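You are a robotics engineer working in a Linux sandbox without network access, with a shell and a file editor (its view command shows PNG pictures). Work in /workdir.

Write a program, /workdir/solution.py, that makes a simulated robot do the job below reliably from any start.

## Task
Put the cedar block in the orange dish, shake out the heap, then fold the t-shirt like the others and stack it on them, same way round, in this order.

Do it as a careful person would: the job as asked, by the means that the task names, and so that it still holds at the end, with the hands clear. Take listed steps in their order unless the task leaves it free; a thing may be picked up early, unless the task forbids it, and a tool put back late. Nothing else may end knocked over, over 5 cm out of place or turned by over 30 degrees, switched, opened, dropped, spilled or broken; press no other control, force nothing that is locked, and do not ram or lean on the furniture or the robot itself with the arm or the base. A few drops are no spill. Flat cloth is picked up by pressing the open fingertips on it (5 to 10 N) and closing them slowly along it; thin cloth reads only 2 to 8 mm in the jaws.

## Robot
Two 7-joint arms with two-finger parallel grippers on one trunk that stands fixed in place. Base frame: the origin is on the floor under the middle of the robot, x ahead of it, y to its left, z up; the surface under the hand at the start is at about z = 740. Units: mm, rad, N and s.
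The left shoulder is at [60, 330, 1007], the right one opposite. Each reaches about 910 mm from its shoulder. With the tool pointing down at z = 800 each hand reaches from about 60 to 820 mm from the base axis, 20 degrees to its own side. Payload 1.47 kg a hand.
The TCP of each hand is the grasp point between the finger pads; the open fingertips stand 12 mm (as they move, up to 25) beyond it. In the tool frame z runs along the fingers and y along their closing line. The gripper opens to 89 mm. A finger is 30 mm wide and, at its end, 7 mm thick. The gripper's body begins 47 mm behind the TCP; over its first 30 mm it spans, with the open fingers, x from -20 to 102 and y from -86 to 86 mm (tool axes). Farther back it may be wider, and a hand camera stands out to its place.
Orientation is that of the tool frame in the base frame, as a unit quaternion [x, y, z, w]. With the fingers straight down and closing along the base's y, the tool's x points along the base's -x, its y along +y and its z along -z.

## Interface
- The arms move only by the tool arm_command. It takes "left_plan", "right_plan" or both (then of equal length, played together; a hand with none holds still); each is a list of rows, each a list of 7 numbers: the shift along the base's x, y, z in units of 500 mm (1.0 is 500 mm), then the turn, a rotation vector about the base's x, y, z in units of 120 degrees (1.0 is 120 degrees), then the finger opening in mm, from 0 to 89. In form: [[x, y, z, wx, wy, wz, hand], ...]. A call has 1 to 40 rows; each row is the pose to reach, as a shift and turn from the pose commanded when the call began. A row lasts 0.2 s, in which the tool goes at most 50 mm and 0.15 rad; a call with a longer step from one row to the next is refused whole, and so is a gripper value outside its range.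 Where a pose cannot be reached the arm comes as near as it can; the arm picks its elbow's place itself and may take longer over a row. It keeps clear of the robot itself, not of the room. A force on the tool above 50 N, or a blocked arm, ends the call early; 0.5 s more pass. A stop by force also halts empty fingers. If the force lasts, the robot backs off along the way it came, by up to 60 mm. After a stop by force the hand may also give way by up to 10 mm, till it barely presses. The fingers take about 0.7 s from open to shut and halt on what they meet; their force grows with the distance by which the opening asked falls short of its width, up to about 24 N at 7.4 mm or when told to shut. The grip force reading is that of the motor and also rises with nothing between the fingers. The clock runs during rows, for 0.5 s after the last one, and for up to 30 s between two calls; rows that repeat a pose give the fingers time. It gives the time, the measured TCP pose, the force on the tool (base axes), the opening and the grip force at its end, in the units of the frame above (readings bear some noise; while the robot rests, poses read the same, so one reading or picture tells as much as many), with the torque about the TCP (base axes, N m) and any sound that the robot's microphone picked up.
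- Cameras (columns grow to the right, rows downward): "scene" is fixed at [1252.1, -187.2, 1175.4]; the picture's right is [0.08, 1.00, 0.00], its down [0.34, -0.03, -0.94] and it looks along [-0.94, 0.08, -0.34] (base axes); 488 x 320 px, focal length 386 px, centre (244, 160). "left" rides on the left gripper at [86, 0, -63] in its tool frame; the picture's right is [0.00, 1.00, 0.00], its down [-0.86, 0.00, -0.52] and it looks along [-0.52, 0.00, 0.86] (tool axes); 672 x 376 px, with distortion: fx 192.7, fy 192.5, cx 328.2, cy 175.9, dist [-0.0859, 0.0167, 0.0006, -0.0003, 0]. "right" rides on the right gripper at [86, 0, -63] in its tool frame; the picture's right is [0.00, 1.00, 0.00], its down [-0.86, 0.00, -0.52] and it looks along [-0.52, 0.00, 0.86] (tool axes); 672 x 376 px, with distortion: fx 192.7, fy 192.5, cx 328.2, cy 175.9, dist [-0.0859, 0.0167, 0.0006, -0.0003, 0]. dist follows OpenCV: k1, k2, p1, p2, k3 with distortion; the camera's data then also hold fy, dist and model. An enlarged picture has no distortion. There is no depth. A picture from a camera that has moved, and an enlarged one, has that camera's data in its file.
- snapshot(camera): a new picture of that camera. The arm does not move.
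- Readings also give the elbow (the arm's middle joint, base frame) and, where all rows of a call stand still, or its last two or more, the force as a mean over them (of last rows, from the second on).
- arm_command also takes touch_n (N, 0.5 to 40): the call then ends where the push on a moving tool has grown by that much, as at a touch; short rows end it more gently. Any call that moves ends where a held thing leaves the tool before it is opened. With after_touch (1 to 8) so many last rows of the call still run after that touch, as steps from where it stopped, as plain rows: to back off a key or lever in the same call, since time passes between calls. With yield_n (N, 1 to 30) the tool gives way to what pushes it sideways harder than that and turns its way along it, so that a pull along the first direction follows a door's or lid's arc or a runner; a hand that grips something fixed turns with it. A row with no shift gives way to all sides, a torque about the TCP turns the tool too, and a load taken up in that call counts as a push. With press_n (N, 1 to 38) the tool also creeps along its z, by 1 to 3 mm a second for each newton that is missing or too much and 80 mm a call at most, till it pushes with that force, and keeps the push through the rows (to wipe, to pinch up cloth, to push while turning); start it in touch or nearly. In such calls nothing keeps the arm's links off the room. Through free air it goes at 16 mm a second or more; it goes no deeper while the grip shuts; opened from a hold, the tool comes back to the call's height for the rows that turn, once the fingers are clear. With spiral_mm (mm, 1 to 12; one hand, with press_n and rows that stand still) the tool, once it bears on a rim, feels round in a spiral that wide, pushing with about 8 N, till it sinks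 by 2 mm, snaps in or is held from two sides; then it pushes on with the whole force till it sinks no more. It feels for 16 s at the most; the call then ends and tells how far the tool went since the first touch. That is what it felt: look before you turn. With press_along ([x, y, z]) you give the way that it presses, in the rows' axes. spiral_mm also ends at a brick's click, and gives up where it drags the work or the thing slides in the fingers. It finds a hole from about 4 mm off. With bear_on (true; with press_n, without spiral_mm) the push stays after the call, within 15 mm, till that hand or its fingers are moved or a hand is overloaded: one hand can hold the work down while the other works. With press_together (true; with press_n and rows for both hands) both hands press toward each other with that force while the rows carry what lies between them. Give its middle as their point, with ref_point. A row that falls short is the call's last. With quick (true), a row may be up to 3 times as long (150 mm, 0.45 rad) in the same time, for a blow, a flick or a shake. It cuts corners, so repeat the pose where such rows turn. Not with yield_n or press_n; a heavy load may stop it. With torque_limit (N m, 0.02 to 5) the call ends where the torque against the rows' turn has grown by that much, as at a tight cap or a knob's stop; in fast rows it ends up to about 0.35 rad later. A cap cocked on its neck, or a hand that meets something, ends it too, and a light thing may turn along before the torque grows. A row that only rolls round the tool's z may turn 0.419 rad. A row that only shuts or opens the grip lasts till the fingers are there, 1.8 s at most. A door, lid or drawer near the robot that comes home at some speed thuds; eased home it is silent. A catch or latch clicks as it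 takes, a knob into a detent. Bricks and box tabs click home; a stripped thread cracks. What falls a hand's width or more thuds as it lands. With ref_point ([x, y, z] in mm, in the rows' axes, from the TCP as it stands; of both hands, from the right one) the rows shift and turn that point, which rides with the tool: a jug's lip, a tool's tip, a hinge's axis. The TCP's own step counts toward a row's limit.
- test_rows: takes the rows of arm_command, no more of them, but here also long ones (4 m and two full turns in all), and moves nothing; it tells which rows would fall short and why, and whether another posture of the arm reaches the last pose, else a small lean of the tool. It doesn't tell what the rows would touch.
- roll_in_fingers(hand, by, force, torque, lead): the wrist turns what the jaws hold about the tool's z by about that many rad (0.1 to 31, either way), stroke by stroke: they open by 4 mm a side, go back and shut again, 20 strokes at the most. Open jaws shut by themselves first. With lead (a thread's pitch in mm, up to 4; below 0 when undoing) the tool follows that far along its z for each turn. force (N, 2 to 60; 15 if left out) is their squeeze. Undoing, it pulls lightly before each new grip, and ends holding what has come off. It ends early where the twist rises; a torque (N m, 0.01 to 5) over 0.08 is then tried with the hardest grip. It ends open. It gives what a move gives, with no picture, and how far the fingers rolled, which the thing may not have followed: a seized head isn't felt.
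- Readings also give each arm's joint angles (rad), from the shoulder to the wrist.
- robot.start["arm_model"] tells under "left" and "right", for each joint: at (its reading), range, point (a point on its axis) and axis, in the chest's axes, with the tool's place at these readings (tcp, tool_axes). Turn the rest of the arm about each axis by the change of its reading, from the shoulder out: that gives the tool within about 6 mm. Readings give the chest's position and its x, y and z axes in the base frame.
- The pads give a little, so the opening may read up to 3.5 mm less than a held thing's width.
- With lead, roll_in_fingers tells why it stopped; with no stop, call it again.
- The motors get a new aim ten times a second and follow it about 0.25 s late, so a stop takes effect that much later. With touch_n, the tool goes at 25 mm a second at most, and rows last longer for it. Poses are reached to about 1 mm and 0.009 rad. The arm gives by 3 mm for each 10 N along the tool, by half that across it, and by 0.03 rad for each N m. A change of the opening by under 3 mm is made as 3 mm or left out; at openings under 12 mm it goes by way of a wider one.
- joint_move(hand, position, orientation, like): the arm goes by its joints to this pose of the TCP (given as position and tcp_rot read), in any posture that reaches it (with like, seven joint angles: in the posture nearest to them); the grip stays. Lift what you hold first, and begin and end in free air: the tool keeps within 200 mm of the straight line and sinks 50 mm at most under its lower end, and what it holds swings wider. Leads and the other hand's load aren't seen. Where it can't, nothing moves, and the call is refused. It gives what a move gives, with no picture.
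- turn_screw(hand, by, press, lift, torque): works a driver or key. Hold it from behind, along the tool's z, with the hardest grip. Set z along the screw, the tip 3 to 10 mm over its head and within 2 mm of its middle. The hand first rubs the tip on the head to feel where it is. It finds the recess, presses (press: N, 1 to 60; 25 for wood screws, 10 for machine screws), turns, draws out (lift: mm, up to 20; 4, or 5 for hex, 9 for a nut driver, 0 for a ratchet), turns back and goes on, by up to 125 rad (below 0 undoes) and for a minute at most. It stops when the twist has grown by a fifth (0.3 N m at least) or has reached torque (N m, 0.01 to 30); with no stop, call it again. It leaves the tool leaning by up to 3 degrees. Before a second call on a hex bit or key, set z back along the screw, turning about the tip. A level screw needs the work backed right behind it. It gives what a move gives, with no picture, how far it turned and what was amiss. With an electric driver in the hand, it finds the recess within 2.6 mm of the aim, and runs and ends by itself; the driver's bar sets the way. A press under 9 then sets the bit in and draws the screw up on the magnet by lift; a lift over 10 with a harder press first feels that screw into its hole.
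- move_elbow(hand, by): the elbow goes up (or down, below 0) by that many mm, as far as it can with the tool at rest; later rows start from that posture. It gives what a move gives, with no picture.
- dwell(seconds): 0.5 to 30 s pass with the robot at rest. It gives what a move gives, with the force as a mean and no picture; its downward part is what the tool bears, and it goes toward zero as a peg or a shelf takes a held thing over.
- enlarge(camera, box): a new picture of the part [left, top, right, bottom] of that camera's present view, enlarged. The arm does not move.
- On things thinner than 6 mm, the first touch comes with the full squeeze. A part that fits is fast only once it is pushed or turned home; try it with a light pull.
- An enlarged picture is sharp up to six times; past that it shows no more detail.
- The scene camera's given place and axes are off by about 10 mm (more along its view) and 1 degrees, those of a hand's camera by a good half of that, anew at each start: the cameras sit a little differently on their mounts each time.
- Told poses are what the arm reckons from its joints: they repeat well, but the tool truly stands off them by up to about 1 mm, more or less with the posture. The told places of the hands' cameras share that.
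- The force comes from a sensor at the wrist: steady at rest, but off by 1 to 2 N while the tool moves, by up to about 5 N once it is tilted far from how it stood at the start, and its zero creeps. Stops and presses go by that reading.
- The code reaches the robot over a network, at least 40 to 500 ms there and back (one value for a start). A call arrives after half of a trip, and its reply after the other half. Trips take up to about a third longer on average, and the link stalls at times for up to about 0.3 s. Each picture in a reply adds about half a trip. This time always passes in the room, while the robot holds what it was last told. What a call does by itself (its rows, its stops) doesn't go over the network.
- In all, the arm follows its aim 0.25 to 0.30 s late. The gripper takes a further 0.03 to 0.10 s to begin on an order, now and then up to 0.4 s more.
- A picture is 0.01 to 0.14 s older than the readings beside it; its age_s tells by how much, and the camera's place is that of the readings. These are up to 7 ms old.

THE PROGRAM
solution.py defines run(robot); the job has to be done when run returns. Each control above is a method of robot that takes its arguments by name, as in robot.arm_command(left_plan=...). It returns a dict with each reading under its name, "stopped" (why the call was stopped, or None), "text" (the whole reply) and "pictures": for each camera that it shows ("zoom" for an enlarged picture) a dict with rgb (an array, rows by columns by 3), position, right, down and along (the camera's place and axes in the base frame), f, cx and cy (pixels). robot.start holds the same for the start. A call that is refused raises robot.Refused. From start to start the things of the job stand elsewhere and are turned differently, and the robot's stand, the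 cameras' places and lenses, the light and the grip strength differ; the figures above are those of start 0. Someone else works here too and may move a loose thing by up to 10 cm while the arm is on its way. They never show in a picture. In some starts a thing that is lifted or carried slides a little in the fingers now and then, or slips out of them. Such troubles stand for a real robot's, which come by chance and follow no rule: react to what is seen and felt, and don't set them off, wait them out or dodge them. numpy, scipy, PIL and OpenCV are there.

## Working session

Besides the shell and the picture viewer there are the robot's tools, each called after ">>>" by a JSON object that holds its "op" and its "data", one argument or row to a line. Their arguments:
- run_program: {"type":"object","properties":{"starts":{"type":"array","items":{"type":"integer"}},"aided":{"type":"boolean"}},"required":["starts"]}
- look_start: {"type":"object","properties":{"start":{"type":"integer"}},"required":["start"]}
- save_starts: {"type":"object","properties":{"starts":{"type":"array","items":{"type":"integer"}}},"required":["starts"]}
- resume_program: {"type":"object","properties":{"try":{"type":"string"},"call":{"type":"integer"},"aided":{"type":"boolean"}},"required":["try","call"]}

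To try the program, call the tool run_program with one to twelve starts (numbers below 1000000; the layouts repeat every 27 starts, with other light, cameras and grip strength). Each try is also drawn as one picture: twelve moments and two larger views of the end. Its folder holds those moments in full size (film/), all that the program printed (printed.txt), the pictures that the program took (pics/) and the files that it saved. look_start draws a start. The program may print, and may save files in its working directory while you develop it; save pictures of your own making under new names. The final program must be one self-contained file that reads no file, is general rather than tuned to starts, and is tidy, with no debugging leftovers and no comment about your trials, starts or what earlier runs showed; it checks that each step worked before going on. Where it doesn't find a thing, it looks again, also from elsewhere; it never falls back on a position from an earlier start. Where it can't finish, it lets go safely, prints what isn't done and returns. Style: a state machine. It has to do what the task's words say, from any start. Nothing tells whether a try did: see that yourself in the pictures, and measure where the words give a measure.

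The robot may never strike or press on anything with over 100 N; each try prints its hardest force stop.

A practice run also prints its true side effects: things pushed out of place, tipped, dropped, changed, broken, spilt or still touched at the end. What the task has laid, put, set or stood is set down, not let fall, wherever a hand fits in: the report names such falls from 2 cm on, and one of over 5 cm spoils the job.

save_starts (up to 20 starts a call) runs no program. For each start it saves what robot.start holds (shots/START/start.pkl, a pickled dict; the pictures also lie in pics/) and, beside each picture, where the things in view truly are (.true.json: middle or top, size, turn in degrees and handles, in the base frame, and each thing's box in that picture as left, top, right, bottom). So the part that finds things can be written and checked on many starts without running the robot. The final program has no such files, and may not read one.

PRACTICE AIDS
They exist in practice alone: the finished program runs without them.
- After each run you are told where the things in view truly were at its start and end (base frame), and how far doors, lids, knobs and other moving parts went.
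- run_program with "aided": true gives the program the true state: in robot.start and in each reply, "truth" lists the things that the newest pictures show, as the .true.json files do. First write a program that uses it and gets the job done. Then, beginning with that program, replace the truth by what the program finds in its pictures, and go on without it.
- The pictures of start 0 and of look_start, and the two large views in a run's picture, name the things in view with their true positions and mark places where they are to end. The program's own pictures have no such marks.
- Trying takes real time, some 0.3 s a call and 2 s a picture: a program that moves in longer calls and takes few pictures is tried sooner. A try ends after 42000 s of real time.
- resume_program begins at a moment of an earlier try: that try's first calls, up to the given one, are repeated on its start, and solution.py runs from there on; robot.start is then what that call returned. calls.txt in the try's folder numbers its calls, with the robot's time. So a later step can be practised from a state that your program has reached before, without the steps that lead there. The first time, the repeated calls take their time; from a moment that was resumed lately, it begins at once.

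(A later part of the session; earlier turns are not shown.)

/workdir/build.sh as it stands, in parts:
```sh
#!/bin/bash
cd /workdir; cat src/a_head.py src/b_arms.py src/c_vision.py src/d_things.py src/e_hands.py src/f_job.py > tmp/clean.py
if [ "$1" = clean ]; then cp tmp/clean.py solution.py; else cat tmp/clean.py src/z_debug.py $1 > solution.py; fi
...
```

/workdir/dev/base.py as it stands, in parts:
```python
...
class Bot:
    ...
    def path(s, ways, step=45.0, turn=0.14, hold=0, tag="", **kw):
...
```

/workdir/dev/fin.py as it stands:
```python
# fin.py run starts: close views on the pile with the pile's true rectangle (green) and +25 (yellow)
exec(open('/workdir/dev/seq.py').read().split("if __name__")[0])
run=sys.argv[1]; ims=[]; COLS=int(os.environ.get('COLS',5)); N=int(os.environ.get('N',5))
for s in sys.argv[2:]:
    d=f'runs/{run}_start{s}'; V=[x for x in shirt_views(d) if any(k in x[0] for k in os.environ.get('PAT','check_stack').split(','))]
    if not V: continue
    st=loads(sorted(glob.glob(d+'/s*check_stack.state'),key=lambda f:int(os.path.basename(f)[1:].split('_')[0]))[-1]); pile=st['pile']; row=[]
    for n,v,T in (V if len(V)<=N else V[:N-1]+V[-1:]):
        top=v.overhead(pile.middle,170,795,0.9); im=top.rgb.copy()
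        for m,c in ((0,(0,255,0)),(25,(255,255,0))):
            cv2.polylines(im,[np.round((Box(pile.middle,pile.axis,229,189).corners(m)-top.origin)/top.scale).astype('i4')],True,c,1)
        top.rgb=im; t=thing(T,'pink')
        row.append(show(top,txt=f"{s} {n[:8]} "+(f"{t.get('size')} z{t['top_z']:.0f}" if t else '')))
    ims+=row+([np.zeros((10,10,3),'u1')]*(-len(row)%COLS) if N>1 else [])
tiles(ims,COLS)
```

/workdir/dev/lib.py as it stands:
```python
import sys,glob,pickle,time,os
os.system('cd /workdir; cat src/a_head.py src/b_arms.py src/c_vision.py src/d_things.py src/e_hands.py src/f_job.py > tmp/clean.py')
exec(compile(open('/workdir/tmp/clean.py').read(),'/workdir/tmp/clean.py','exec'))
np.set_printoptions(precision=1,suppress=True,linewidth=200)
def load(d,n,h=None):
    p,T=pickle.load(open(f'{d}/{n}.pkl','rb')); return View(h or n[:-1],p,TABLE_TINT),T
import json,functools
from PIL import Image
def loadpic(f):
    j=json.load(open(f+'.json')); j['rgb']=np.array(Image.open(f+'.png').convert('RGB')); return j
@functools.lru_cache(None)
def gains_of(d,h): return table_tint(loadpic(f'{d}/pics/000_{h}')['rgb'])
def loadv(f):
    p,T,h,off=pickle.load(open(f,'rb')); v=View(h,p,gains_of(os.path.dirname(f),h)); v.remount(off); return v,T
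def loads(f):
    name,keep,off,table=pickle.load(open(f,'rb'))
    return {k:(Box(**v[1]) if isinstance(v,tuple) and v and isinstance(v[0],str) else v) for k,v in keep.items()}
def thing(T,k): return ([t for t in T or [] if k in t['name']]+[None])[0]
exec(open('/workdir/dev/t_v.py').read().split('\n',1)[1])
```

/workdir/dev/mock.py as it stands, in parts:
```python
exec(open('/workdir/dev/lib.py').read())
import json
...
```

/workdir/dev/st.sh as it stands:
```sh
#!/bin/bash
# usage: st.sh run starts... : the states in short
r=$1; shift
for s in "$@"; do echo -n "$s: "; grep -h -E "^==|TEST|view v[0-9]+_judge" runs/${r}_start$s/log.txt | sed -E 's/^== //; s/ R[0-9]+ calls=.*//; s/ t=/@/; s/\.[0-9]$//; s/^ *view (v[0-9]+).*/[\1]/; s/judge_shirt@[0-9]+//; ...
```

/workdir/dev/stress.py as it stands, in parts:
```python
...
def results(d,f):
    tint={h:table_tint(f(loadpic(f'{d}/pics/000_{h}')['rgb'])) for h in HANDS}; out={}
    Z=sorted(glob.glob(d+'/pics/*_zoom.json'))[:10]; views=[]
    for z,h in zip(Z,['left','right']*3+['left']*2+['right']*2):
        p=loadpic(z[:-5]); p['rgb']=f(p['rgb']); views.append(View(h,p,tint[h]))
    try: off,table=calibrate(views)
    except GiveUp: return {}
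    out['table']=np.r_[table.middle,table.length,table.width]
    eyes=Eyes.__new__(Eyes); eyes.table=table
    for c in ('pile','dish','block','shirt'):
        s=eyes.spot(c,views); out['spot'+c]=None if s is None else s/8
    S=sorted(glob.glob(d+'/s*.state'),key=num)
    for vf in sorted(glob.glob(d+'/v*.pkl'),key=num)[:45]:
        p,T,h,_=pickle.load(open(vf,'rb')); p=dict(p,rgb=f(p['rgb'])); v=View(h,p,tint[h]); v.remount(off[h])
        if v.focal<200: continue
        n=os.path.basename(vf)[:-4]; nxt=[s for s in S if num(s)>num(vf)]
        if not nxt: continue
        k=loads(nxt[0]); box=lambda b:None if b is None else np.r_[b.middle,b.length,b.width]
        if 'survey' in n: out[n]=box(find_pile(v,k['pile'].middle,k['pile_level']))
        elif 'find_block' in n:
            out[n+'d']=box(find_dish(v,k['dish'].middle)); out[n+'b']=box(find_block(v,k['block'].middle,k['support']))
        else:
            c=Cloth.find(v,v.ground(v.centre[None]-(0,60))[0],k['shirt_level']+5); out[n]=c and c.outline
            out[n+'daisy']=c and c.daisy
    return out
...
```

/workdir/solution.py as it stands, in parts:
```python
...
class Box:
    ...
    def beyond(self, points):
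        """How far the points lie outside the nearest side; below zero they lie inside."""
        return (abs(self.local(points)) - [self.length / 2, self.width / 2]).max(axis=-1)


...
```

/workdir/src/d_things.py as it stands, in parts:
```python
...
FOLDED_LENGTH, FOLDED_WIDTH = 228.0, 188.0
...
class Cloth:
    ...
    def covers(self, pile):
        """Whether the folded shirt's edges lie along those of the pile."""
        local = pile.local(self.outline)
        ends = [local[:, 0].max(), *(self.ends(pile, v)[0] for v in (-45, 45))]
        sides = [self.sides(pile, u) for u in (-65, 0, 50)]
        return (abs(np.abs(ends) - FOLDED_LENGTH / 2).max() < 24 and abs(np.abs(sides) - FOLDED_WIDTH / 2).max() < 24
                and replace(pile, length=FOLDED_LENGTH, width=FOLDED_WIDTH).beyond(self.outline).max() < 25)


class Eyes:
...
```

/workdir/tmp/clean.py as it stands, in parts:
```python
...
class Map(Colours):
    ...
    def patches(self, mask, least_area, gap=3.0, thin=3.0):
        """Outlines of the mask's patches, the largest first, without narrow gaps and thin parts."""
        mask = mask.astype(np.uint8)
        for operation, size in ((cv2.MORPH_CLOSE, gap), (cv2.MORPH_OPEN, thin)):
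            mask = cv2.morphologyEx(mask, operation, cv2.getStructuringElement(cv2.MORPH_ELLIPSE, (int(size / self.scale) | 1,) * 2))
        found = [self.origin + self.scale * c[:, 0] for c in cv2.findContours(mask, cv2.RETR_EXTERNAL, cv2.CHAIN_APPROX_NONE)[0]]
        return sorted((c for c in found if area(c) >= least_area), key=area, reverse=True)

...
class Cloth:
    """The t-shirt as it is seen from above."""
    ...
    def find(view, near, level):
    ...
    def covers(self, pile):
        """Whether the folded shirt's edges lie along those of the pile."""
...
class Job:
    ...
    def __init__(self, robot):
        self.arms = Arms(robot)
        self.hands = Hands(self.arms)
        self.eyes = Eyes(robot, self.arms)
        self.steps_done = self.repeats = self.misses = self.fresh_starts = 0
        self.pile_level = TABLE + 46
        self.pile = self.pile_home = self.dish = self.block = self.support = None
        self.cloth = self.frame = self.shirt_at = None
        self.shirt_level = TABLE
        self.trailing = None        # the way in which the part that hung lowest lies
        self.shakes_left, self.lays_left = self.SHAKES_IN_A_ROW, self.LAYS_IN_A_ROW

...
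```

```bash
cd /workdir; cut -c1-170 runs/033_start169/log.txt; ls runs | tail -8
```

```text
== survey t=64.0 R185 calls=0
  t=66.1 R193 l[320,540,1130,200,0,0,89] w88.9 F[0,0,0] J[-0.7,-0.4,-0.0] r[627,-301,751,-265,0,0,62] w61.6 F[0,0,1] J[0.1,0.6,-0.0] 
  t=67.6 R199 l[320,540,1130,200,0,0,89] w88.9 F[0,0,0] J[-0.7,-0.4,-0.0] r[627,-300,752,-265,0,0,62] w61.6 F[0,0,0] J[0.6,0.7,-0.6] 
  t=70.9 R207 l[497,331,1154,180,14,0,89] w88.9 F[0,0,0] J[-0.4,-0.3,0.3] r[497,-331,1154,-180,14,0,89] w88.9 F[0,0,0] J[0.8,-0.4,-0.6] 
  t=73.7 R216 l[330,268,1113,270,0,14,89] w88.9 F[1,0,0] J[-0.7,-0.9,0.7] r[331,-268,1113,-270,0,-14,89] w88.9 F[0,0,0] J[0.5,-0.6,-0.0] 
  t=76.9 R226 l[427,566,1114,213,12,8,89] w88.9 F[0,0,0] J[-0.6,-0.3,0.0] r[427,-566,1114,-213,12,-8,89] w88.9 F[0,0,0] J[0.7,-0.7,-0.9] 
  t=79.1 R233 r[321,-540,1130,-200,0,0,89] w88.9 F[0,0,0] J[0.7,-0.8,-0.8] 
  t=82.2 R240 l[467,93,1154,150,12,-7,89] w88.9 F[0,0,0] J[-0.1,-0.2,0.6] 
  t=85.0 R247 l[434,90,1013,30,-12,-7,89] w88.9 F[0,0,0] J[0.0,0.0,0.4] 
  t=88.1 R255 l[332,491,1118,181,-1,-1,89] w88.9 F[0,0,0] J[-0.7,-0.5,0.1] 
  t=89.9 R259 l[321,538,1130,200,0,0,89] w88.9 F[0,0,0] J[-0.8,-0.4,0.1] 
  t=93.2 R266 r[466,-93,1154,-150,12,7,89] w88.9 F[0,0,0] J[1.2,-0.2,-0.6] 
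  t=95.9 R273 r[434,-90,1013,-30,-12,7,89] w88.9 F[0,0,0] J[1.3,-0.0,-0.8] 
  t=100.5 R287 r[340,-334,1054,-180,14,0,89] w88.9 F[0,0,0] J[0.5,-1.0,-0.3] 
  view v12_survey right {'own_corners': [[652.0, 209.0, 741.0], [641.0, 281.0, 741.0], [741.0, 342.0, 741.0], [570.0, 230.0, 741.0]], 'neck': [664.0, 373.0, 745.0], 'lies
== find_block t=100.5 R288 calls=24
  t=102.6 R293 r[557,-336,1013,-180,14,0,89] w88.9 F[0,0,0] J[0.6,-0.2,-0.6] 
  view v14_find_block right {'own_corners': [[652.0, 209.0, 741.0], [641.0, 281.0, 741.0], [741.0, 342.0, 741.0], [570.0, 230.0, 741.0]], 'neck': [664.0, 373.0, 745.0], '
  t=104.6 R298 r[563,-303,1014,-180,14,0,89] w88.9 F[0,0,0] J[0.6,-0.1,-0.5] 
  view v15_find_block right {'own_corners': [[652.0, 209.0, 741.0], [641.0, 281.0, 741.0], [741.0, 342.0, 741.0], [570.0, 230.0, 741.0]], 'neck': [664.0, 373.0, 745.0], '
== move_block t=104.6 R300 calls=28
  t=107.1 R306 r[622,-305,899,-266,0,0,61] w60.5 F[0,0,0] J[0.6,0.4,-0.6] 
  t=108.4 R309 r[622,-306,776,-266,0,0,61] w60.5 F[-1,0,0] J[0.5,0.6,-0.5] 
  t=110.3 R314 r[623,-305,749,-266,0,0,61] w60.5 F[0,0,0] J[0.5,0.6,-0.5] 
  t=112.3 R320 r[622,-306,757,-266,0,0,21] w38.1 F[0,-1,1] J[0.5,0.6,-0.5] 
  t=114.0 R327 r[621,-331,766,-266,0,0,21] w38.1 F[0,0,-1] J[0.5,0.6,-0.5] 
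  t=115.6 R333 r[620,-330,757,-266,0,0,21] w38.1 F[0,0,1] J[0.5,0.6,-0.5] stopped in row 5 (right hand): the force on the tool changed by as much as 
  t=117.1 R338 r[619,-330,797,-267,0,0,49] w48.6 F[0,0,0] J[0.5,0.5,-0.6] 
== find_block t=117.1 R338 calls=35
  t=119.4 R344 r[558,-330,1014,-180,14,0,89] w88.9 F[0,0,0] J[0.5,-0.2,-0.5] 
  view v18_find_block right {'own_corners': [[652.0, 209.0, 741.0], [641.0, 281.0, 741.0], [741.0, 342.0, 741.0], [570.0, 230.0, 741.0]], 'neck': [664.0, 373.0, 745.0], '
  t=121.1 R349 r[557,-331,1014,-180,14,0,89] w88.9 F[0,0,0] J[0.5,-0.2,-0.5] 
  view v19_find_block right {'own_corners': [[652.0, 209.0, 741.0], [641.0, 281.0, 741.0], [741.0, 342.0, 741.0], [570.0, 230.0, 741.0]], 'neck': [664.0, 373.0, 745.0], '
  t=123.1 R354 r[353,-335,1053,-180,14,0,89] w88.9 F[0,0,0] J[0.4,-0.9,-0.3] 
  view v20_find_block right {'own_corners': [[652.0, 209.0, 741.0], [641.0, 281.0, 741.0], [741.0, 342.0, 741.0], [570.0, 230.0, 741.0]], 'neck': [664.0, 373.0, 745.0], '
== take_heap t=123.1 R355 calls=41
  t=125.3 R359 r[320,-540,1131,-200,0,0,89] w88.9 F[0,0,0] J[0.3,-0.6,-0.6] 
== return_tray t=125.3 R359 calls=42
027_start164
027_start165
027_start166
027_start167
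027_start168
027_start169
027_start170
033_start169
```

View /workdir/runs/033_start169/film.png

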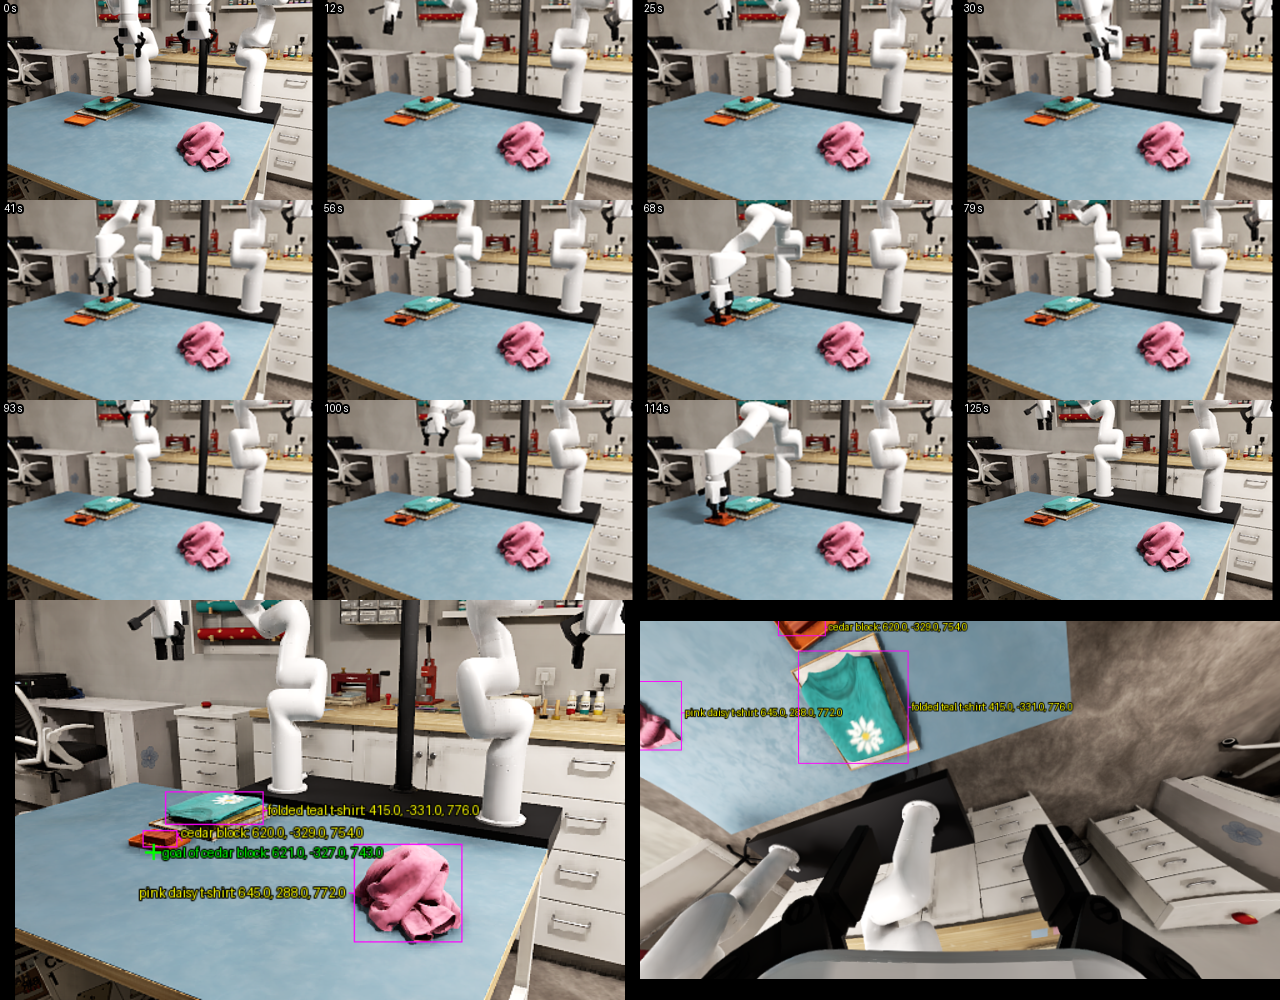

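```bash
cd /workdir; cat > dev/strip2.py <<'EOF'
exec(open('/workdir/dev/lib.py').read())
num=lambda f:int(os.path.basename(f)[1:].split('_')[0])
for f in sorted(glob.glob('runs/02[4-7]_start*/v*_check_stack.pkl')):
    d=os.path.dirname(f); v,T=loadv(f)
    if v.focal<200: continue
    k=loads([s for s in sorted(glob.glob(d+'/s*.state'),key=num) if num(s)<num(f)][-1])
    c=Cloth.find(v,k['shirt_at'],k['shirt_level']+12)
    if not c: print(d[5:],'none'); continue
    w=[t for t in range(4,50,3) if c.top.patches(c.top.pile,600,thin=t)]
    print(d[5:].replace('_start',':'),max(w or [0]),int(c.covers(k['pile'])),end=' | ')
EOF
python3 dev/strip2.py
```

```text
025:136 0 1 | 025:137 0 1 | 025:138 0 1 | 025:140 0 1 | 025:143 34 0 | 025:144 0 1 | 025:145 0 1 | 025:146 0 1 | 026:147 0 1 | 026:149 0 1 | 026:150 0 1 | 026:151 0 1 | 026:153 0 1 | 026:154 0 1 | 026:158 0 1 | 027:159 0 1 | 027:160 0 1 | 027:161 0 1 | 027:162 0 1 | 027:163 0 1 | 027:164 0 1 | 027:165 0 1 | 027:165 0 0 | 027:166 0 1 | 027:167 0 1 | 027:168 0 1 | 027:170 0 1 | 
```

```bash
cd /workdir; python3 - <<'EOF'
p='src/d_things.py'; s=open(p).read()
s=s.replace('''        """Whether the folded shirt's edges lie along those of the pile."""
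''','''        """Whether the folded shirt's edges lie along those of the pile, of which no wide strip shows."""
''')
s=s.replace('''                and replace(pile, length=FOLDED_LENGTH, width=FOLDED_WIDTH).beyond(self.outline).max() < 25)
''','''                and replace(pile, length=FOLDED_LENGTH, width=FOLDED_WIDTH).beyond(self.outline).max() < 25
                and not self.top.patches(self.top.pile, 1500, thin=28))
''')
open(p,'w').write(s)
EOF
python3 dev/strip2.py; echo; python3 dev/mock.py 0 5 2>&1 | cut -c1-200; rm -rf src_034; cp -r src src_034; ./build.sh dev/v9.py; tail -3 solution.py
```

```text
025:136 0 1 | 025:137 0 1 | 025:138 0 1 | 025:140 0 1 | 025:143 34 0 | 025:144 0 1 | 025:145 0 1 | 025:146 0 1 | 026:147 0 1 | 026:149 0 1 | 026:150 0 1 | 026:151 0 1 | 026:153 0 1 | 026:154 0 1 | 026:158 0 1 | 027:159 0 1 | 027:160 0 1 | 027:161 0 1 | 027:162 0 1 | 027:163 0 1 | 027:164 0 1 | 027:165 0 1 | 027:165 0 0 | 027:166 0 1 | 027:167 0 1 | 027:168 0 1 | 027:170 0 1 | 
0 22 124 {survey:J7r: 171, lane: (0.0), at: ([354.0, -1.0], [354.0, -265.0], 226)}
5 21 116 {lane: (15.0), at: ([350.0, -0.0], [349.0, -370.0], 0)}
['survey', 'find_block', 'move_block', 'find_block', 'take_heap', 'shake_out', 'judge_shirt', 'lay_flat', 'judge_shirt', 'spread_sleeves', 'spread_sleeves', 'fold_sides', 'fold_sides', 'fold_sides', '
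    if "resume" in globals(): return resume(Job(Counted(robot)))
    _run0(Counted(robot))
CAP.clear(); CAP.update({"loosen": 700, "take_heap": 760, "lay_flat": 780, "swap_sides": 700, "rehang": 700})
```

>>> {"op": "run_program", "data": {
  "starts": [169,171,172,173,174,175,176,177,178,179,180,181]
}}

```text
start 169: the program ran to its end; ended at 331 s after 160 calls; force stops 0; side effects: none; picture: runs/034_start169/film.png
truly, at the start (base frame, mm): cedar block middle [416.0, -332.0, 796.0], turned 176.0 degrees; orange dish top [621.0, -326.0, 743.0], turned -87.0 degrees; pink daisy t-shirt middle [645.0, 288.0, 772.0], its own corners (two of the hem, then the upper outer ends) [[652.0, 209.0, 741.0], [641.0, 281.0, 741.0], [741.0, 342.0, 741.0], [570.0, 230.0, 741.0]], the middle of its top edge [664.0, 373.0, 745.0], 20% lying open; folded teal t-shirt middle [415.0, -331.0, 776.0], turned -93.0 degrees; folded yellow t-shirt middle [414.0, -330.0, 755.0], turned -95.0 degrees; shirt tray middle [413.0, -327.0, 744.0], turned -94.0 degrees; orange dish middle [621.0, -326.0, 748.0], turned -87.0 degrees
truly, at the end (base frame, mm): cedar block middle [622.0, -329.0, 754.0], turned 93.0 degrees; orange dish top [621.0, -326.0, 743.0], turned -87.0 degrees; pink daisy t-shirt middle [411.0, -335.0, 799.0], its own corners (two of the hem, then the upper outer ends) [[516.0, -296.0, 794.0], [528.0, -384.0, 790.0], [417.0, -314.0, 794.0], [416.0, -369.0, 803.0]], the middle of its top edge [518.0, -348.0, 789.0], 27% lying open; folded teal t-shirt middle [415.0, -331.0, 776.0], turned -93.0 degrees
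Done.

start 171: the program ran to its end; ended at 505 s after 242 calls; force stops 0; side effects: none; picture: runs/034_start171/film.png
truly, at the start (base frame, mm): cedar block middle [505.0, -381.0, 796.0], turned -168.0 degrees; orange dish top [723.0, -398.0, 743.0], turned -89.0 degrees; pink daisy t-shirt middle [809.0, 279.0, 772.0], its own corners (two of the hem, then the upper outer ends) [[840.0, 206.0, 741.0], [808.0, 272.0, 741.0], [886.0, 359.0, 741.0], [755.0, 202.0, 741.0]], the middle of its top edge [803.0, 366.0, 745.0], 20% lying open; folded teal t-shirt middle [504.0, -380.0, 776.0], turned -77.0 degrees; folded yellow t-shirt middle [503.0, -371.0, 755.0], turned -80.0 degrees; shirt tray middle [500.0, -377.0, 744.0], turned -78.0 degrees
truly, at the end (base frame, mm): cedar block middle [724.0, -401.0, 754.0], turned 91.0 degrees; orange dish top [723.0, -398.0, 743.0], turned -89.0 degrees; pink daisy t-shirt middle [489.0, -391.0, 802.0], its own corners (two of the hem, then the upper outer ends) [[560.0, -339.0, 794.0], [562.0, -421.0, 800.0], [502.0, -367.0, 791.0], [513.0, -395.0, 812.0]], the middle of its top edge [598.0, -346.0, 788.0], 29% lying open
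Done.

start 172: the program ran to its end; ended at 366 s after 170 calls; force stops 0; side effects: none; picture: runs/034_start172/film.png
truly, at the start (base frame, mm): cedar block middle [402.0, -618.0, 796.0], turned 171.0 degrees; orange dish top [623.0, -638.0, 743.0], turned -102.0 degrees; pink daisy t-shirt middle [678.0, 28.0, 772.0], its own corners (two of the hem, then the upper outer ends) [[686.0, -51.0, 741.0], [674.0, 21.0, 741.0], [774.0, 82.0, 741.0], [603.0, -31.0, 741.0]], the middle of its top edge [696.0, 112.0, 745.0], 20% lying open; folded teal t-shirt middle [401.0, -617.0, 776.0], turned -98.0 degrees; folded yellow t-shirt middle [399.0, -619.0, 755.0], turned -101.0 degrees; shirt tray middle [399.0, -613.0, 744.0], turned -99.0 degrees; orange dish middle [623.0, -638.0, 748.0], turned -102.0 degrees
truly, at the end (base frame, mm): cedar block middle [625.0, -638.0, 754.0], turned 78.0 degrees; orange dish top [624.0, -638.0, 743.0], turned -102.0 degrees; pink daisy t-shirt middle [390.0, -619.0, 800.0], its own corners (two of the hem, then the upper outer ends) [[482.0, -580.0, 810.0], [493.0, -658.0, 796.0], [418.0, -594.0, 795.0], [410.0, -656.0, 804.0]], the middle of its top edge [495.0, -619.0, 795.0], 27% lying open; folded teal t-shirt middle [400.0, -619.0, 776.0], turned -93.0 degrees; folded yellow t-shirt middle [398.0, -619.0, 755.0], turned -96.0 degrees; shirt tray middle [397.0, -616.0, 744.0], turned -94.0 degrees
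Done.

start 173: the program ran to its end; ended at 357 s after 176 calls; force stops 0; side effects: none; picture: runs/034_start173/film.png
truly, at the start (base frame, mm): cedar block middle [451.0, -280.0, 796.0], turned 171.0 degrees; orange dish top [668.0, -304.0, 743.0], turned -91.0 degrees; pink daisy t-shirt middle [741.0, 353.0, 772.0], its own corners (two of the hem, then the upper outer ends) [[727.0, 275.0, 741.0], [736.0, 347.0, 741.0], [848.0, 378.0, 741.0], [653.0, 317.0, 741.0]], the middle of its top edge [782.0, 429.0, 745.0], 21% lying open; folded teal t-shirt middle [450.0, -279.0, 776.0], turned -97.0 degrees; folded yellow t-shirt middle [448.0, -282.0, 755.0], turned -100.0 degrees; shirt tray middle [448.0, -275.0, 744.0], turned -99.0 degrees
truly, at the end (base frame, mm): cedar block middle [672.0, -310.0, 754.0], turned -90.0 degrees; orange dish top [668.0, -304.0, 743.0], turned -91.0 degrees; pink daisy t-shirt middle [441.0, -279.0, 800.0], its own corners (two of the hem, then the upper outer ends) [[536.0, -257.0, 795.0], [512.0, -338.0, 792.0], [480.0, -257.0, 806.0], [480.0, -328.0, 805.0]], the middle of its top edge [564.0, -281.0, 787.0], 29% lying open
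Done.

start 174: the program ran to its end; ended at 401 s after 190 calls; force stops 0; side effects: none; picture: runs/034_start174/film.png
truly, at the start (base frame, mm): cedar block middle [420.0, -447.0, 796.0], turned -179.0 degrees; orange dish top [623.0, -451.0, 743.0], turned -91.0 degrees; pink daisy t-shirt middle [671.0, 193.0, 772.0], its own corners (two of the hem, then the upper outer ends) [[647.0, 117.0, 741.0], [666.0, 188.0, 741.0], [781.0, 203.0, 741.0], [580.0, 170.0, 741.0]], the middle of its top edge [723.0, 263.0, 745.0], 20% lying open; folded teal t-shirt middle [419.0, -446.0, 776.0], turned -88.0 degrees; folded yellow t-shirt middle [418.0, -441.0, 755.0], turned -90.0 degrees; shirt tray middle [416.0, -443.0, 744.0], turned -89.0 degrees; orange dish middle [623.0, -451.0, 748.0], turned -91.0 degrees
truly, at the end (base frame, mm): cedar block middle [624.0, -448.0, 754.0], turned 90.0 degrees; orange dish top [623.0, -451.0, 743.0], turned -91.0 degrees; pink daisy t-shirt middle [404.0, -445.0, 801.0], its own corners (two of the hem, then the upper outer ends) [[492.0, -379.0, 796.0], [486.0, -485.0, 796.0], [431.0, -415.0, 797.0], [419.0, -494.0, 811.0]], the middle of its top edge [519.0, -436.0, 788.0], 27% lying open; folded teal t-shirt middle [419.0, -445.0, 776.0], turned -85.0 degrees; folded yellow t-shirt middle [419.0, -438.0, 755.0], turned -87.0 degrees; shirt tray middle [416.0, -442.0, 744.0], turned -86.0 degrees
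Done.

start 175: the program ran to its end; ended at 349 s after 171 calls; force stops 0; side effects: none; picture: runs/034_start175/film.png
truly, at the start (base frame, mm): cedar block middle [363.0, -434.0, 796.0], turned -174.0 degrees; orange dish top [567.0, -404.0, 743.0], turned -87.0 degrees; pink daisy t-shirt middle [567.0, 263.0, 772.0], its own corners (two of the hem, then the upper outer ends) [[588.0, 186.0, 741.0], [565.0, 256.0, 741.0], [653.0, 332.0, 741.0], [504.0, 193.0, 741.0]], the middle of its top edge [572.0, 350.0, 745.0], 20% lying open; folded teal t-shirt middle [362.0, -433.0, 776.0], turned -83.0 degrees; folded yellow t-shirt middle [362.0, -426.0, 755.0], turned -86.0 degrees; shirt tray middle [359.0, -431.0, 744.0], turned -84.0 degrees
truly, at the end (base frame, mm): cedar block middle [568.0, -407.0, 754.0], turned 93.0 degrees; orange dish top [567.0, -404.0, 743.0], turned -87.0 degrees; pink daisy t-shirt middle [349.0, -441.0, 802.0], its own corners (two of the hem, then the upper outer ends) [[427.0, -360.0, 793.0], [452.0, -473.0, 799.0], [387.0, -421.0, 799.0], [369.0, -455.0, 815.0]], the middle of its top edge [459.0, -412.0, 788.0], 29% lying open; folded teal t-shirt middle [364.0, -435.0, 776.0], turned -79.0 degrees; folded yellow t-shirt middle [364.0, -425.0, 755.0], turned -82.0 degrees; shirt tray middle [361.0, -432.0, 744.0], turned -80.0 degrees
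Done.

start 176: the program ran to its end; ended at 344 s after 159 calls; force stops 0; side effects: none; picture: runs/034_start176/film.png
truly, at the start (base frame, mm): cedar block middle [501.0, -235.0, 796.0], turned -171.0 degrees; orange dish top [718.0, -229.0, 743.0], turned -88.0 degrees; pink daisy t-shirt middle [790.0, 447.0, 772.0], its own corners (two of the hem, then the upper outer ends) [[801.0, 368.0, 741.0], [787.0, 440.0, 741.0], [884.0, 504.0, 741.0], [717.0, 386.0, 741.0]], the middle of its top edge [805.0, 532.0, 745.0], 20% lying open; folded teal t-shirt middle [500.0, -234.0, 776.0], turned -80.0 degrees; folded yellow t-shirt middle [499.0, -224.0, 755.0], turned -83.0 degrees; shirt tray middle [497.0, -231.0, 744.0], turned -81.0 degrees; orange dish middle [718.0, -229.0, 748.0], turned -88.0 degrees
truly, at the end (base frame, mm): cedar block middle [717.0, -231.0, 754.0], turned -88.0 degrees; orange dish top [718.0, -229.0, 743.0], turned -88.0 degrees; pink daisy t-shirt middle [479.0, -233.0, 801.0], its own corners (two of the hem, then the upper outer ends) [[556.0, -199.0, 788.0], [562.0, -274.0, 789.0], [486.0, -211.0, 809.0], [546.0, -256.0, 801.0]], the middle of its top edge [603.0, -196.0, 788.0], 29% lying open
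Done.

start 177: the program ran to its end; ended at 349 s after 172 calls; force stops 0; side effects: none; picture: runs/034_start177/film.png
truly, at the start (base frame, mm): cedar block middle [400.0, -684.0, 796.0], turned -174.0 degrees; orange dish top [610.0, -653.0, 743.0], turned -93.0 degrees; pink daisy t-shirt middle [679.0, 7.0, 772.0], its own corners (two of the hem, then the upper outer ends) [[680.0, -72.0, 741.0], [675.0, 1.0, 741.0], [779.0, 53.0, 741.0], [600.0, -44.0, 741.0]], the middle of its top edge [705.0, 90.0, 745.0], 20% lying open; folded teal t-shirt middle [399.0, -683.0, 776.0], turned -83.0 degrees; folded yellow t-shirt middle [399.0, -676.0, 755.0], turned -86.0 degrees; shirt tray middle [396.0, -680.0, 744.0], turned -84.0 degrees; orange dish middle [610.0, -653.0, 748.0], turned -93.0 degrees
truly, at the end (base frame, mm): cedar block middle [608.0, -656.0, 754.0], turned 87.0 degrees; orange dish top [610.0, -653.0, 743.0], turned -93.0 degrees; pink daisy t-shirt middle [383.0, -689.0, 801.0], its own corners (two of the hem, then the upper outer ends) [[465.0, -649.0, 792.0], [460.0, -746.0, 788.0], [417.0, -654.0, 797.0], [420.0, -707.0, 811.0]], the middle of its top edge [499.0, -661.0, 788.0], 30% lying open; folded teal t-shirt middle [400.0, -684.0, 776.0], turned -78.0 degrees; folded yellow t-shirt middle [400.0, -674.0, 755.0], turned -81.0 degrees; shirt tray middle [397.0, -681.0, 744.0], turned -79.0 degrees
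Done.

start 178: the program ran to its end; ended at 748 s after 303 calls; force stops 0; side effects: none; picture: runs/034_start178/film.png
truly, at the start (base frame, mm): cedar block middle [409.0, -377.0, 796.0], turned -178.0 degrees; orange dish top [620.0, -320.0, 743.0], turned -96.0 degrees; pink daisy t-shirt middle [710.0, 332.0, 772.0], its own corners (two of the hem, then the upper outer ends) [[741.0, 259.0, 741.0], [709.0, 325.0, 741.0], [787.0, 412.0, 741.0], [656.0, 255.0, 741.0]], the middle of its top edge [703.0, 419.0, 745.0], 20% lying open; folded teal t-shirt middle [408.0, -376.0, 776.0], turned -87.0 degrees; folded yellow t-shirt middle [408.0, -371.0, 755.0], turned -90.0 degrees; shirt tray middle [405.0, -373.0, 744.0], turned -88.0 degrees; orange dish middle [620.0, -320.0, 748.0], turned -96.0 degrees
truly, at the end (base frame, mm): cedar block middle [619.0, -321.0, 754.0], turned -96.0 degrees; orange dish top [620.0, -320.0, 743.0], turned -96.0 degrees; pink daisy t-shirt middle [393.0, -374.0, 801.0], its own corners (two of the hem, then the upper outer ends) [[476.0, -341.0, 794.0], [470.0, -406.0, 817.0], [422.0, -359.0, 791.0], [399.0, -405.0, 811.0]], the middle of its top edge [496.0, -367.0, 793.0], 27% lying open; folded teal t-shirt middle [408.0, -376.0, 776.0], turned -87.0 degrees; folded yellow t-shirt middle [408.0, -371.0, 755.0], turned -90.0 degrees
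Done.

start 179: the program ran to its end; ended at 732 s after 331 calls; force stops 0; side effects: none; picture: runs/034_start179/film.png
truly, at the start (base frame, mm): cedar block middle [466.0, -400.0, 796.0], turned 178.0 degrees; orange dish top [664.0, -379.0, 743.0], turned -90.0 degrees; pink daisy t-shirt middle [665.0, 258.0, 772.0], its own corners (two of the hem, then the upper outer ends) [[642.0, 182.0, 741.0], [660.0, 253.0, 741.0], [775.0, 270.0, 741.0], [574.0, 233.0, 741.0]], the middle of its top edge [716.0, 328.0, 745.0], 20% lying open; folded teal t-shirt middle [465.0, -399.0, 776.0], turned -90.0 degrees; folded yellow t-shirt middle [463.0, -397.0, 755.0], turned -93.0 degrees; shirt tray middle [462.0, -396.0, 744.0], turned -92.0 degrees; orange dish middle [664.0, -379.0, 748.0], turned -90.0 degrees
truly, at the end (base frame, mm): cedar block middle [665.0, -378.0, 754.0], turned 90.0 degrees; orange dish top [664.0, -379.0, 743.0], turned -90.0 degrees; pink daisy t-shirt middle [449.0, -398.0, 800.0], its own corners (two of the hem, then the upper outer ends) [[538.0, -377.0, 797.0], [540.0, -456.0, 790.0], [457.0, -362.0, 804.0], [475.0, -424.0, 801.0]], the middle of its top edge [562.0, -379.0, 789.0], 29% lying open; folded teal t-shirt middle [466.0, -397.0, 776.0], turned -86.0 degrees; folded yellow t-shirt middle [467.0, -392.0, 755.0], turned -89.0 degrees
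Done.

start 180: the program ran to its end; ended at 353 s after 182 calls; force stops 0; side effects: none; picture: runs/034_start180/film.png
truly, at the start (base frame, mm): cedar block middle [435.0, -362.0, 796.0], turned 179.0 degrees; orange dish top [657.0, -426.0, 743.0], turned -92.0 degrees; pink daisy t-shirt middle [634.0, 297.0, 772.0], its own corners (two of the hem, then the upper outer ends) [[636.0, 218.0, 741.0], [630.0, 290.0, 741.0], [734.0, 343.0, 741.0], [555.0, 244.0, 741.0]], the middle of its top edge [659.0, 380.0, 745.0], 21% lying open; folded teal t-shirt middle [433.0, -361.0, 776.0], turned -89.0 degrees; folded yellow t-shirt middle [432.0, -358.0, 755.0], turned -92.0 degrees; shirt tray middle [430.0, -358.0, 744.0], turned -91.0 degrees; orange dish middle [657.0, -426.0, 748.0], turned -92.0 degrees
truly, at the end (base frame, mm): cedar block middle [660.0, -425.0, 754.0], turned 88.0 degrees; orange dish top [657.0, -426.0, 743.0], turned -92.0 degrees; pink daisy t-shirt middle [432.0, -357.0, 803.0], its own corners (two of the hem, then the upper outer ends) [[516.0, -323.0, 813.0], [495.0, -424.0, 789.0], [452.0, -338.0, 803.0], [509.0, -360.0, 793.0]], the middle of its top edge [549.0, -362.0, 788.0], 28% lying open; folded teal t-shirt middle [435.0, -360.0, 776.0], turned -86.0 degrees
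Done.

start 181: the program ran to its end; ended at 303 s after 160 calls; force stops 0; side effects: none; picture: runs/034_start181/film.png
truly, at the start (base frame, mm): cedar block middle [408.0, -375.0, 796.0], turned 176.0 degrees; orange dish top [620.0, -415.0, 743.0], turned -80.0 degrees; pink daisy t-shirt middle [587.0, 274.0, 772.0], its own corners (two of the hem, then the upper outer ends) [[579.0, 195.0, 741.0], [583.0, 268.0, 741.0], [693.0, 307.0, 741.0], [503.0, 232.0, 741.0]], the middle of its top edge [623.0, 353.0, 745.0], 20% lying open; folded teal t-shirt middle [407.0, -374.0, 776.0], turned -92.0 degrees; folded yellow t-shirt middle [405.0, -374.0, 755.0], turned -95.0 degrees; shirt tray middle [404.0, -371.0, 744.0], turned -94.0 degrees; orange dish middle [620.0, -415.0, 748.0], turned -80.0 degrees
truly, at the end (base frame, mm): cedar block middle [620.0, -414.0, 754.0], turned 100.0 degrees; orange dish top [620.0, -415.0, 743.0], turned -80.0 degrees; pink daisy t-shirt middle [400.0, -373.0, 801.0], its own corners (two of the hem, then the upper outer ends) [[494.0, -328.0, 801.0], [500.0, -419.0, 789.0], [435.0, -345.0, 796.0], [428.0, -394.0, 798.0]], the middle of its top edge [506.0, -359.0, 791.0], 27% lying open; folded teal t-shirt middle [407.0, -374.0, 776.0], turned -92.0 degrees; folded yellow t-shirt middle [405.0, -374.0, 755.0], turned -95.0 degrees
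Done.
```

```bash
cd /workdir; S="169 171 172 173 174 175 176 177 178 179 180 181"; dev/st.sh 034 $S; python3 dev/cov.py 034; cat dev/cov.py; N=1 COLS=4 python3 dev/fin.py 034 $S
```

```text
169:  take shake [v25] lay_flat@102 [v28] sp sp sp fs fs fs fs fs fold_in_half@237 line_up@258 line_up@285 stack@294 check_stack@322 return_tray@331 
171:  take take shake [v27] take shake [v32] rehang@152 trail [v36] take shake [v41] take take shake [v48] lay_flat@269 [v51] sp sp fs fs fs fs fs fold_in_half@385 line_up@407 line_up@431 line_up@453 stack@459 check_stack@482 return_tray@489 return_tray@503 
172:  take shake [v25] lay_flat@104 [v28] sp sp fs fs fs fs fs fold_in_half@230 line_up@253 line_up@276 line_up@305 stack@311 check_stack@334 return_tray@341 return_tray@363 
173:  take take shake [v27] lay_flat@114 [v30] sp sp sp sp fs fs fs fs fs fold_in_half@265 line_up@287 line_up@317 stack@327 check_stack@349 return_tray@357 
174:  take shake [v29] lay_flat@121 [v32] sp sp sp fs fs fs fs fs fold_in_half@267 line_up@291 line_up@314 line_up@342 stack@350 check_stack@372 return_tray@381 return_tray@399 
175:  take shake [v25] lay_flat@100 [v28] sp sp fs fs fs fs fs fold_in_half@225 line_up@248 line_up@273 line_up@295 stack@303 check_stack@324 return_tray@332 return_tray@347 
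176:  take take shake [v27] lay_flat@120 [v30] sp sp fs fs fs fs fs fold_in_half@243 line_up@266 line_up@295 stack@309 check_stack@335 return_tray@343 
177:  take shake [v25] lay_flat@91 [v28] sp sp fs fs fs fs fs fold_in_half@222 line_up@240 line_up@263 line_up@291 stack@296 check_stack@319 return_tray@326 return_tray@347 
178:  take take shake [v27] lay_flat@137 [v30] sp sp fs fs fs fs fs fold_in_half@280 line_up@304 line_up@333 stack@347 check_stack@373 loosen@379 trail [v57] rehang@419 trail [v61] take shake [v66] lay_flat@490 [v69] sp sp sp fs fs fs fs fs fold_in_half@640 line_up@665 line_up@700 stack@715 check_stack@739 return_tray@748 
179:  take shake [v25] lay_flat@106 [v28] sp sp sp sp fs fs fs fs fs fold_in_half@264 line_up@286 loosen@299 trail [v53] rehang@336 trail [v57] take shake [v62] take shake [v67] lay_flat@439 [v70] sp sp sp sp fs fs fs fs fs fold_in_half@599 line_up@622 line_up@649 line_up@673 stack@681 check_stack@702 return_tray@711 return_tray@729 
180:  take shake [v25] lay_flat@99 [v28] sp sp sp fs fs fs fs fs fold_in_half@234 line_up@251 line_up@276 line_up@301 stack@306 check_stack@327 return_tray@335 return_tray@351 
181:  take shake [v25] lay_flat@98 [v28] sp sp sp fs fs fs fs fs fold_in_half@226 line_up@243 line_up@266 stack@274 check_stack@295 return_tray@302 
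034 169 beyond 7 inner [16, 22, 12, 16] size 221 190 out 6 collar v 4 neat True covers True
034 171 beyond 13 inner [6, 1, 30, 25] size 232 201 out 5 collar v 3 neat True covers True
034 172 beyond 11 inner [10, 11, 15, 19] size 219 198 out 5 collar v 5 neat True covers True
034 173 beyond 11 inner [22, 16, 20, 17] size 237 191 out 9 collar v 11 neat True covers True
034 174 beyond 11 inner [7, 14, 18, 21] size 223 189 out 10 collar v 0 neat True covers True
034 175 beyond 13 inner [6, 9, 22, 23] size 226 207 out 3 collar v 2 neat True covers True
034 176 beyond 12 inner [15, 4, 18, 28] size 241 194 out 7 collar v 20 neat True covers True
034 177 beyond 11 inner [13, 5, 28, 23] size 231 202 out 7 collar v 0 neat True covers True
034 178 beyond 25 inner [8, 19, 18, 14] size 221 203 out 17 collar v -6 neat True covers False
034 179 beyond 12 inner [9, 3, 26, 23] size 224 206 out 3 collar v 10 neat True covers True
034 180 beyond 17 inner [18, 16, 17, 1] size 227 193 out 14 collar v -9 neat True covers True
034 181 beyond 10 inner [15, 9, 18, 14] size 219 193 out 8 collar v -5 neat True covers True
exec(open('/workdir/dev/seq.py').read().split("if __name__")[0])
num=lambda f:int(os.path.basename(f)[1:].split('_')[0])
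for run in sys.argv[1:]:
  for d in sorted(glob.glob(f'runs/{run}_start*'),key=lambda d:int(d.split('start')[1])):
    S=sorted(glob.glob(d+'/s*_check_stack.state')+glob.glob(d+'/s*_tidy*.state'),key=num)
    for f in S[:1]:
        st=loads(f); V=[x for x in shirt_views(d) if num(x[0])>num(f)]
        c=V and Cloth.find(V[0][1],st['pile'].middle,st['pile_level']+12)
        if not c: continue
        e=replace(st['pile'],length=FOLDED_LENGTH,width=FOLDED_WIDTH); p=c.packet(e.axis)
        print(run,d.split('start')[1],'beyond',round(e.beyond(c.outline).max()),'inner',[round(depth_in(c.outline,k)) for k in e.corners(-25)],'size',round(p.length),round(p.width),'out',round(p.beyond(c.outline).max()),'collar v',round(e.local(c.collar(p))[1]),'neat',c.is_neat(p),'covers',c.covers(st['pile']))
```

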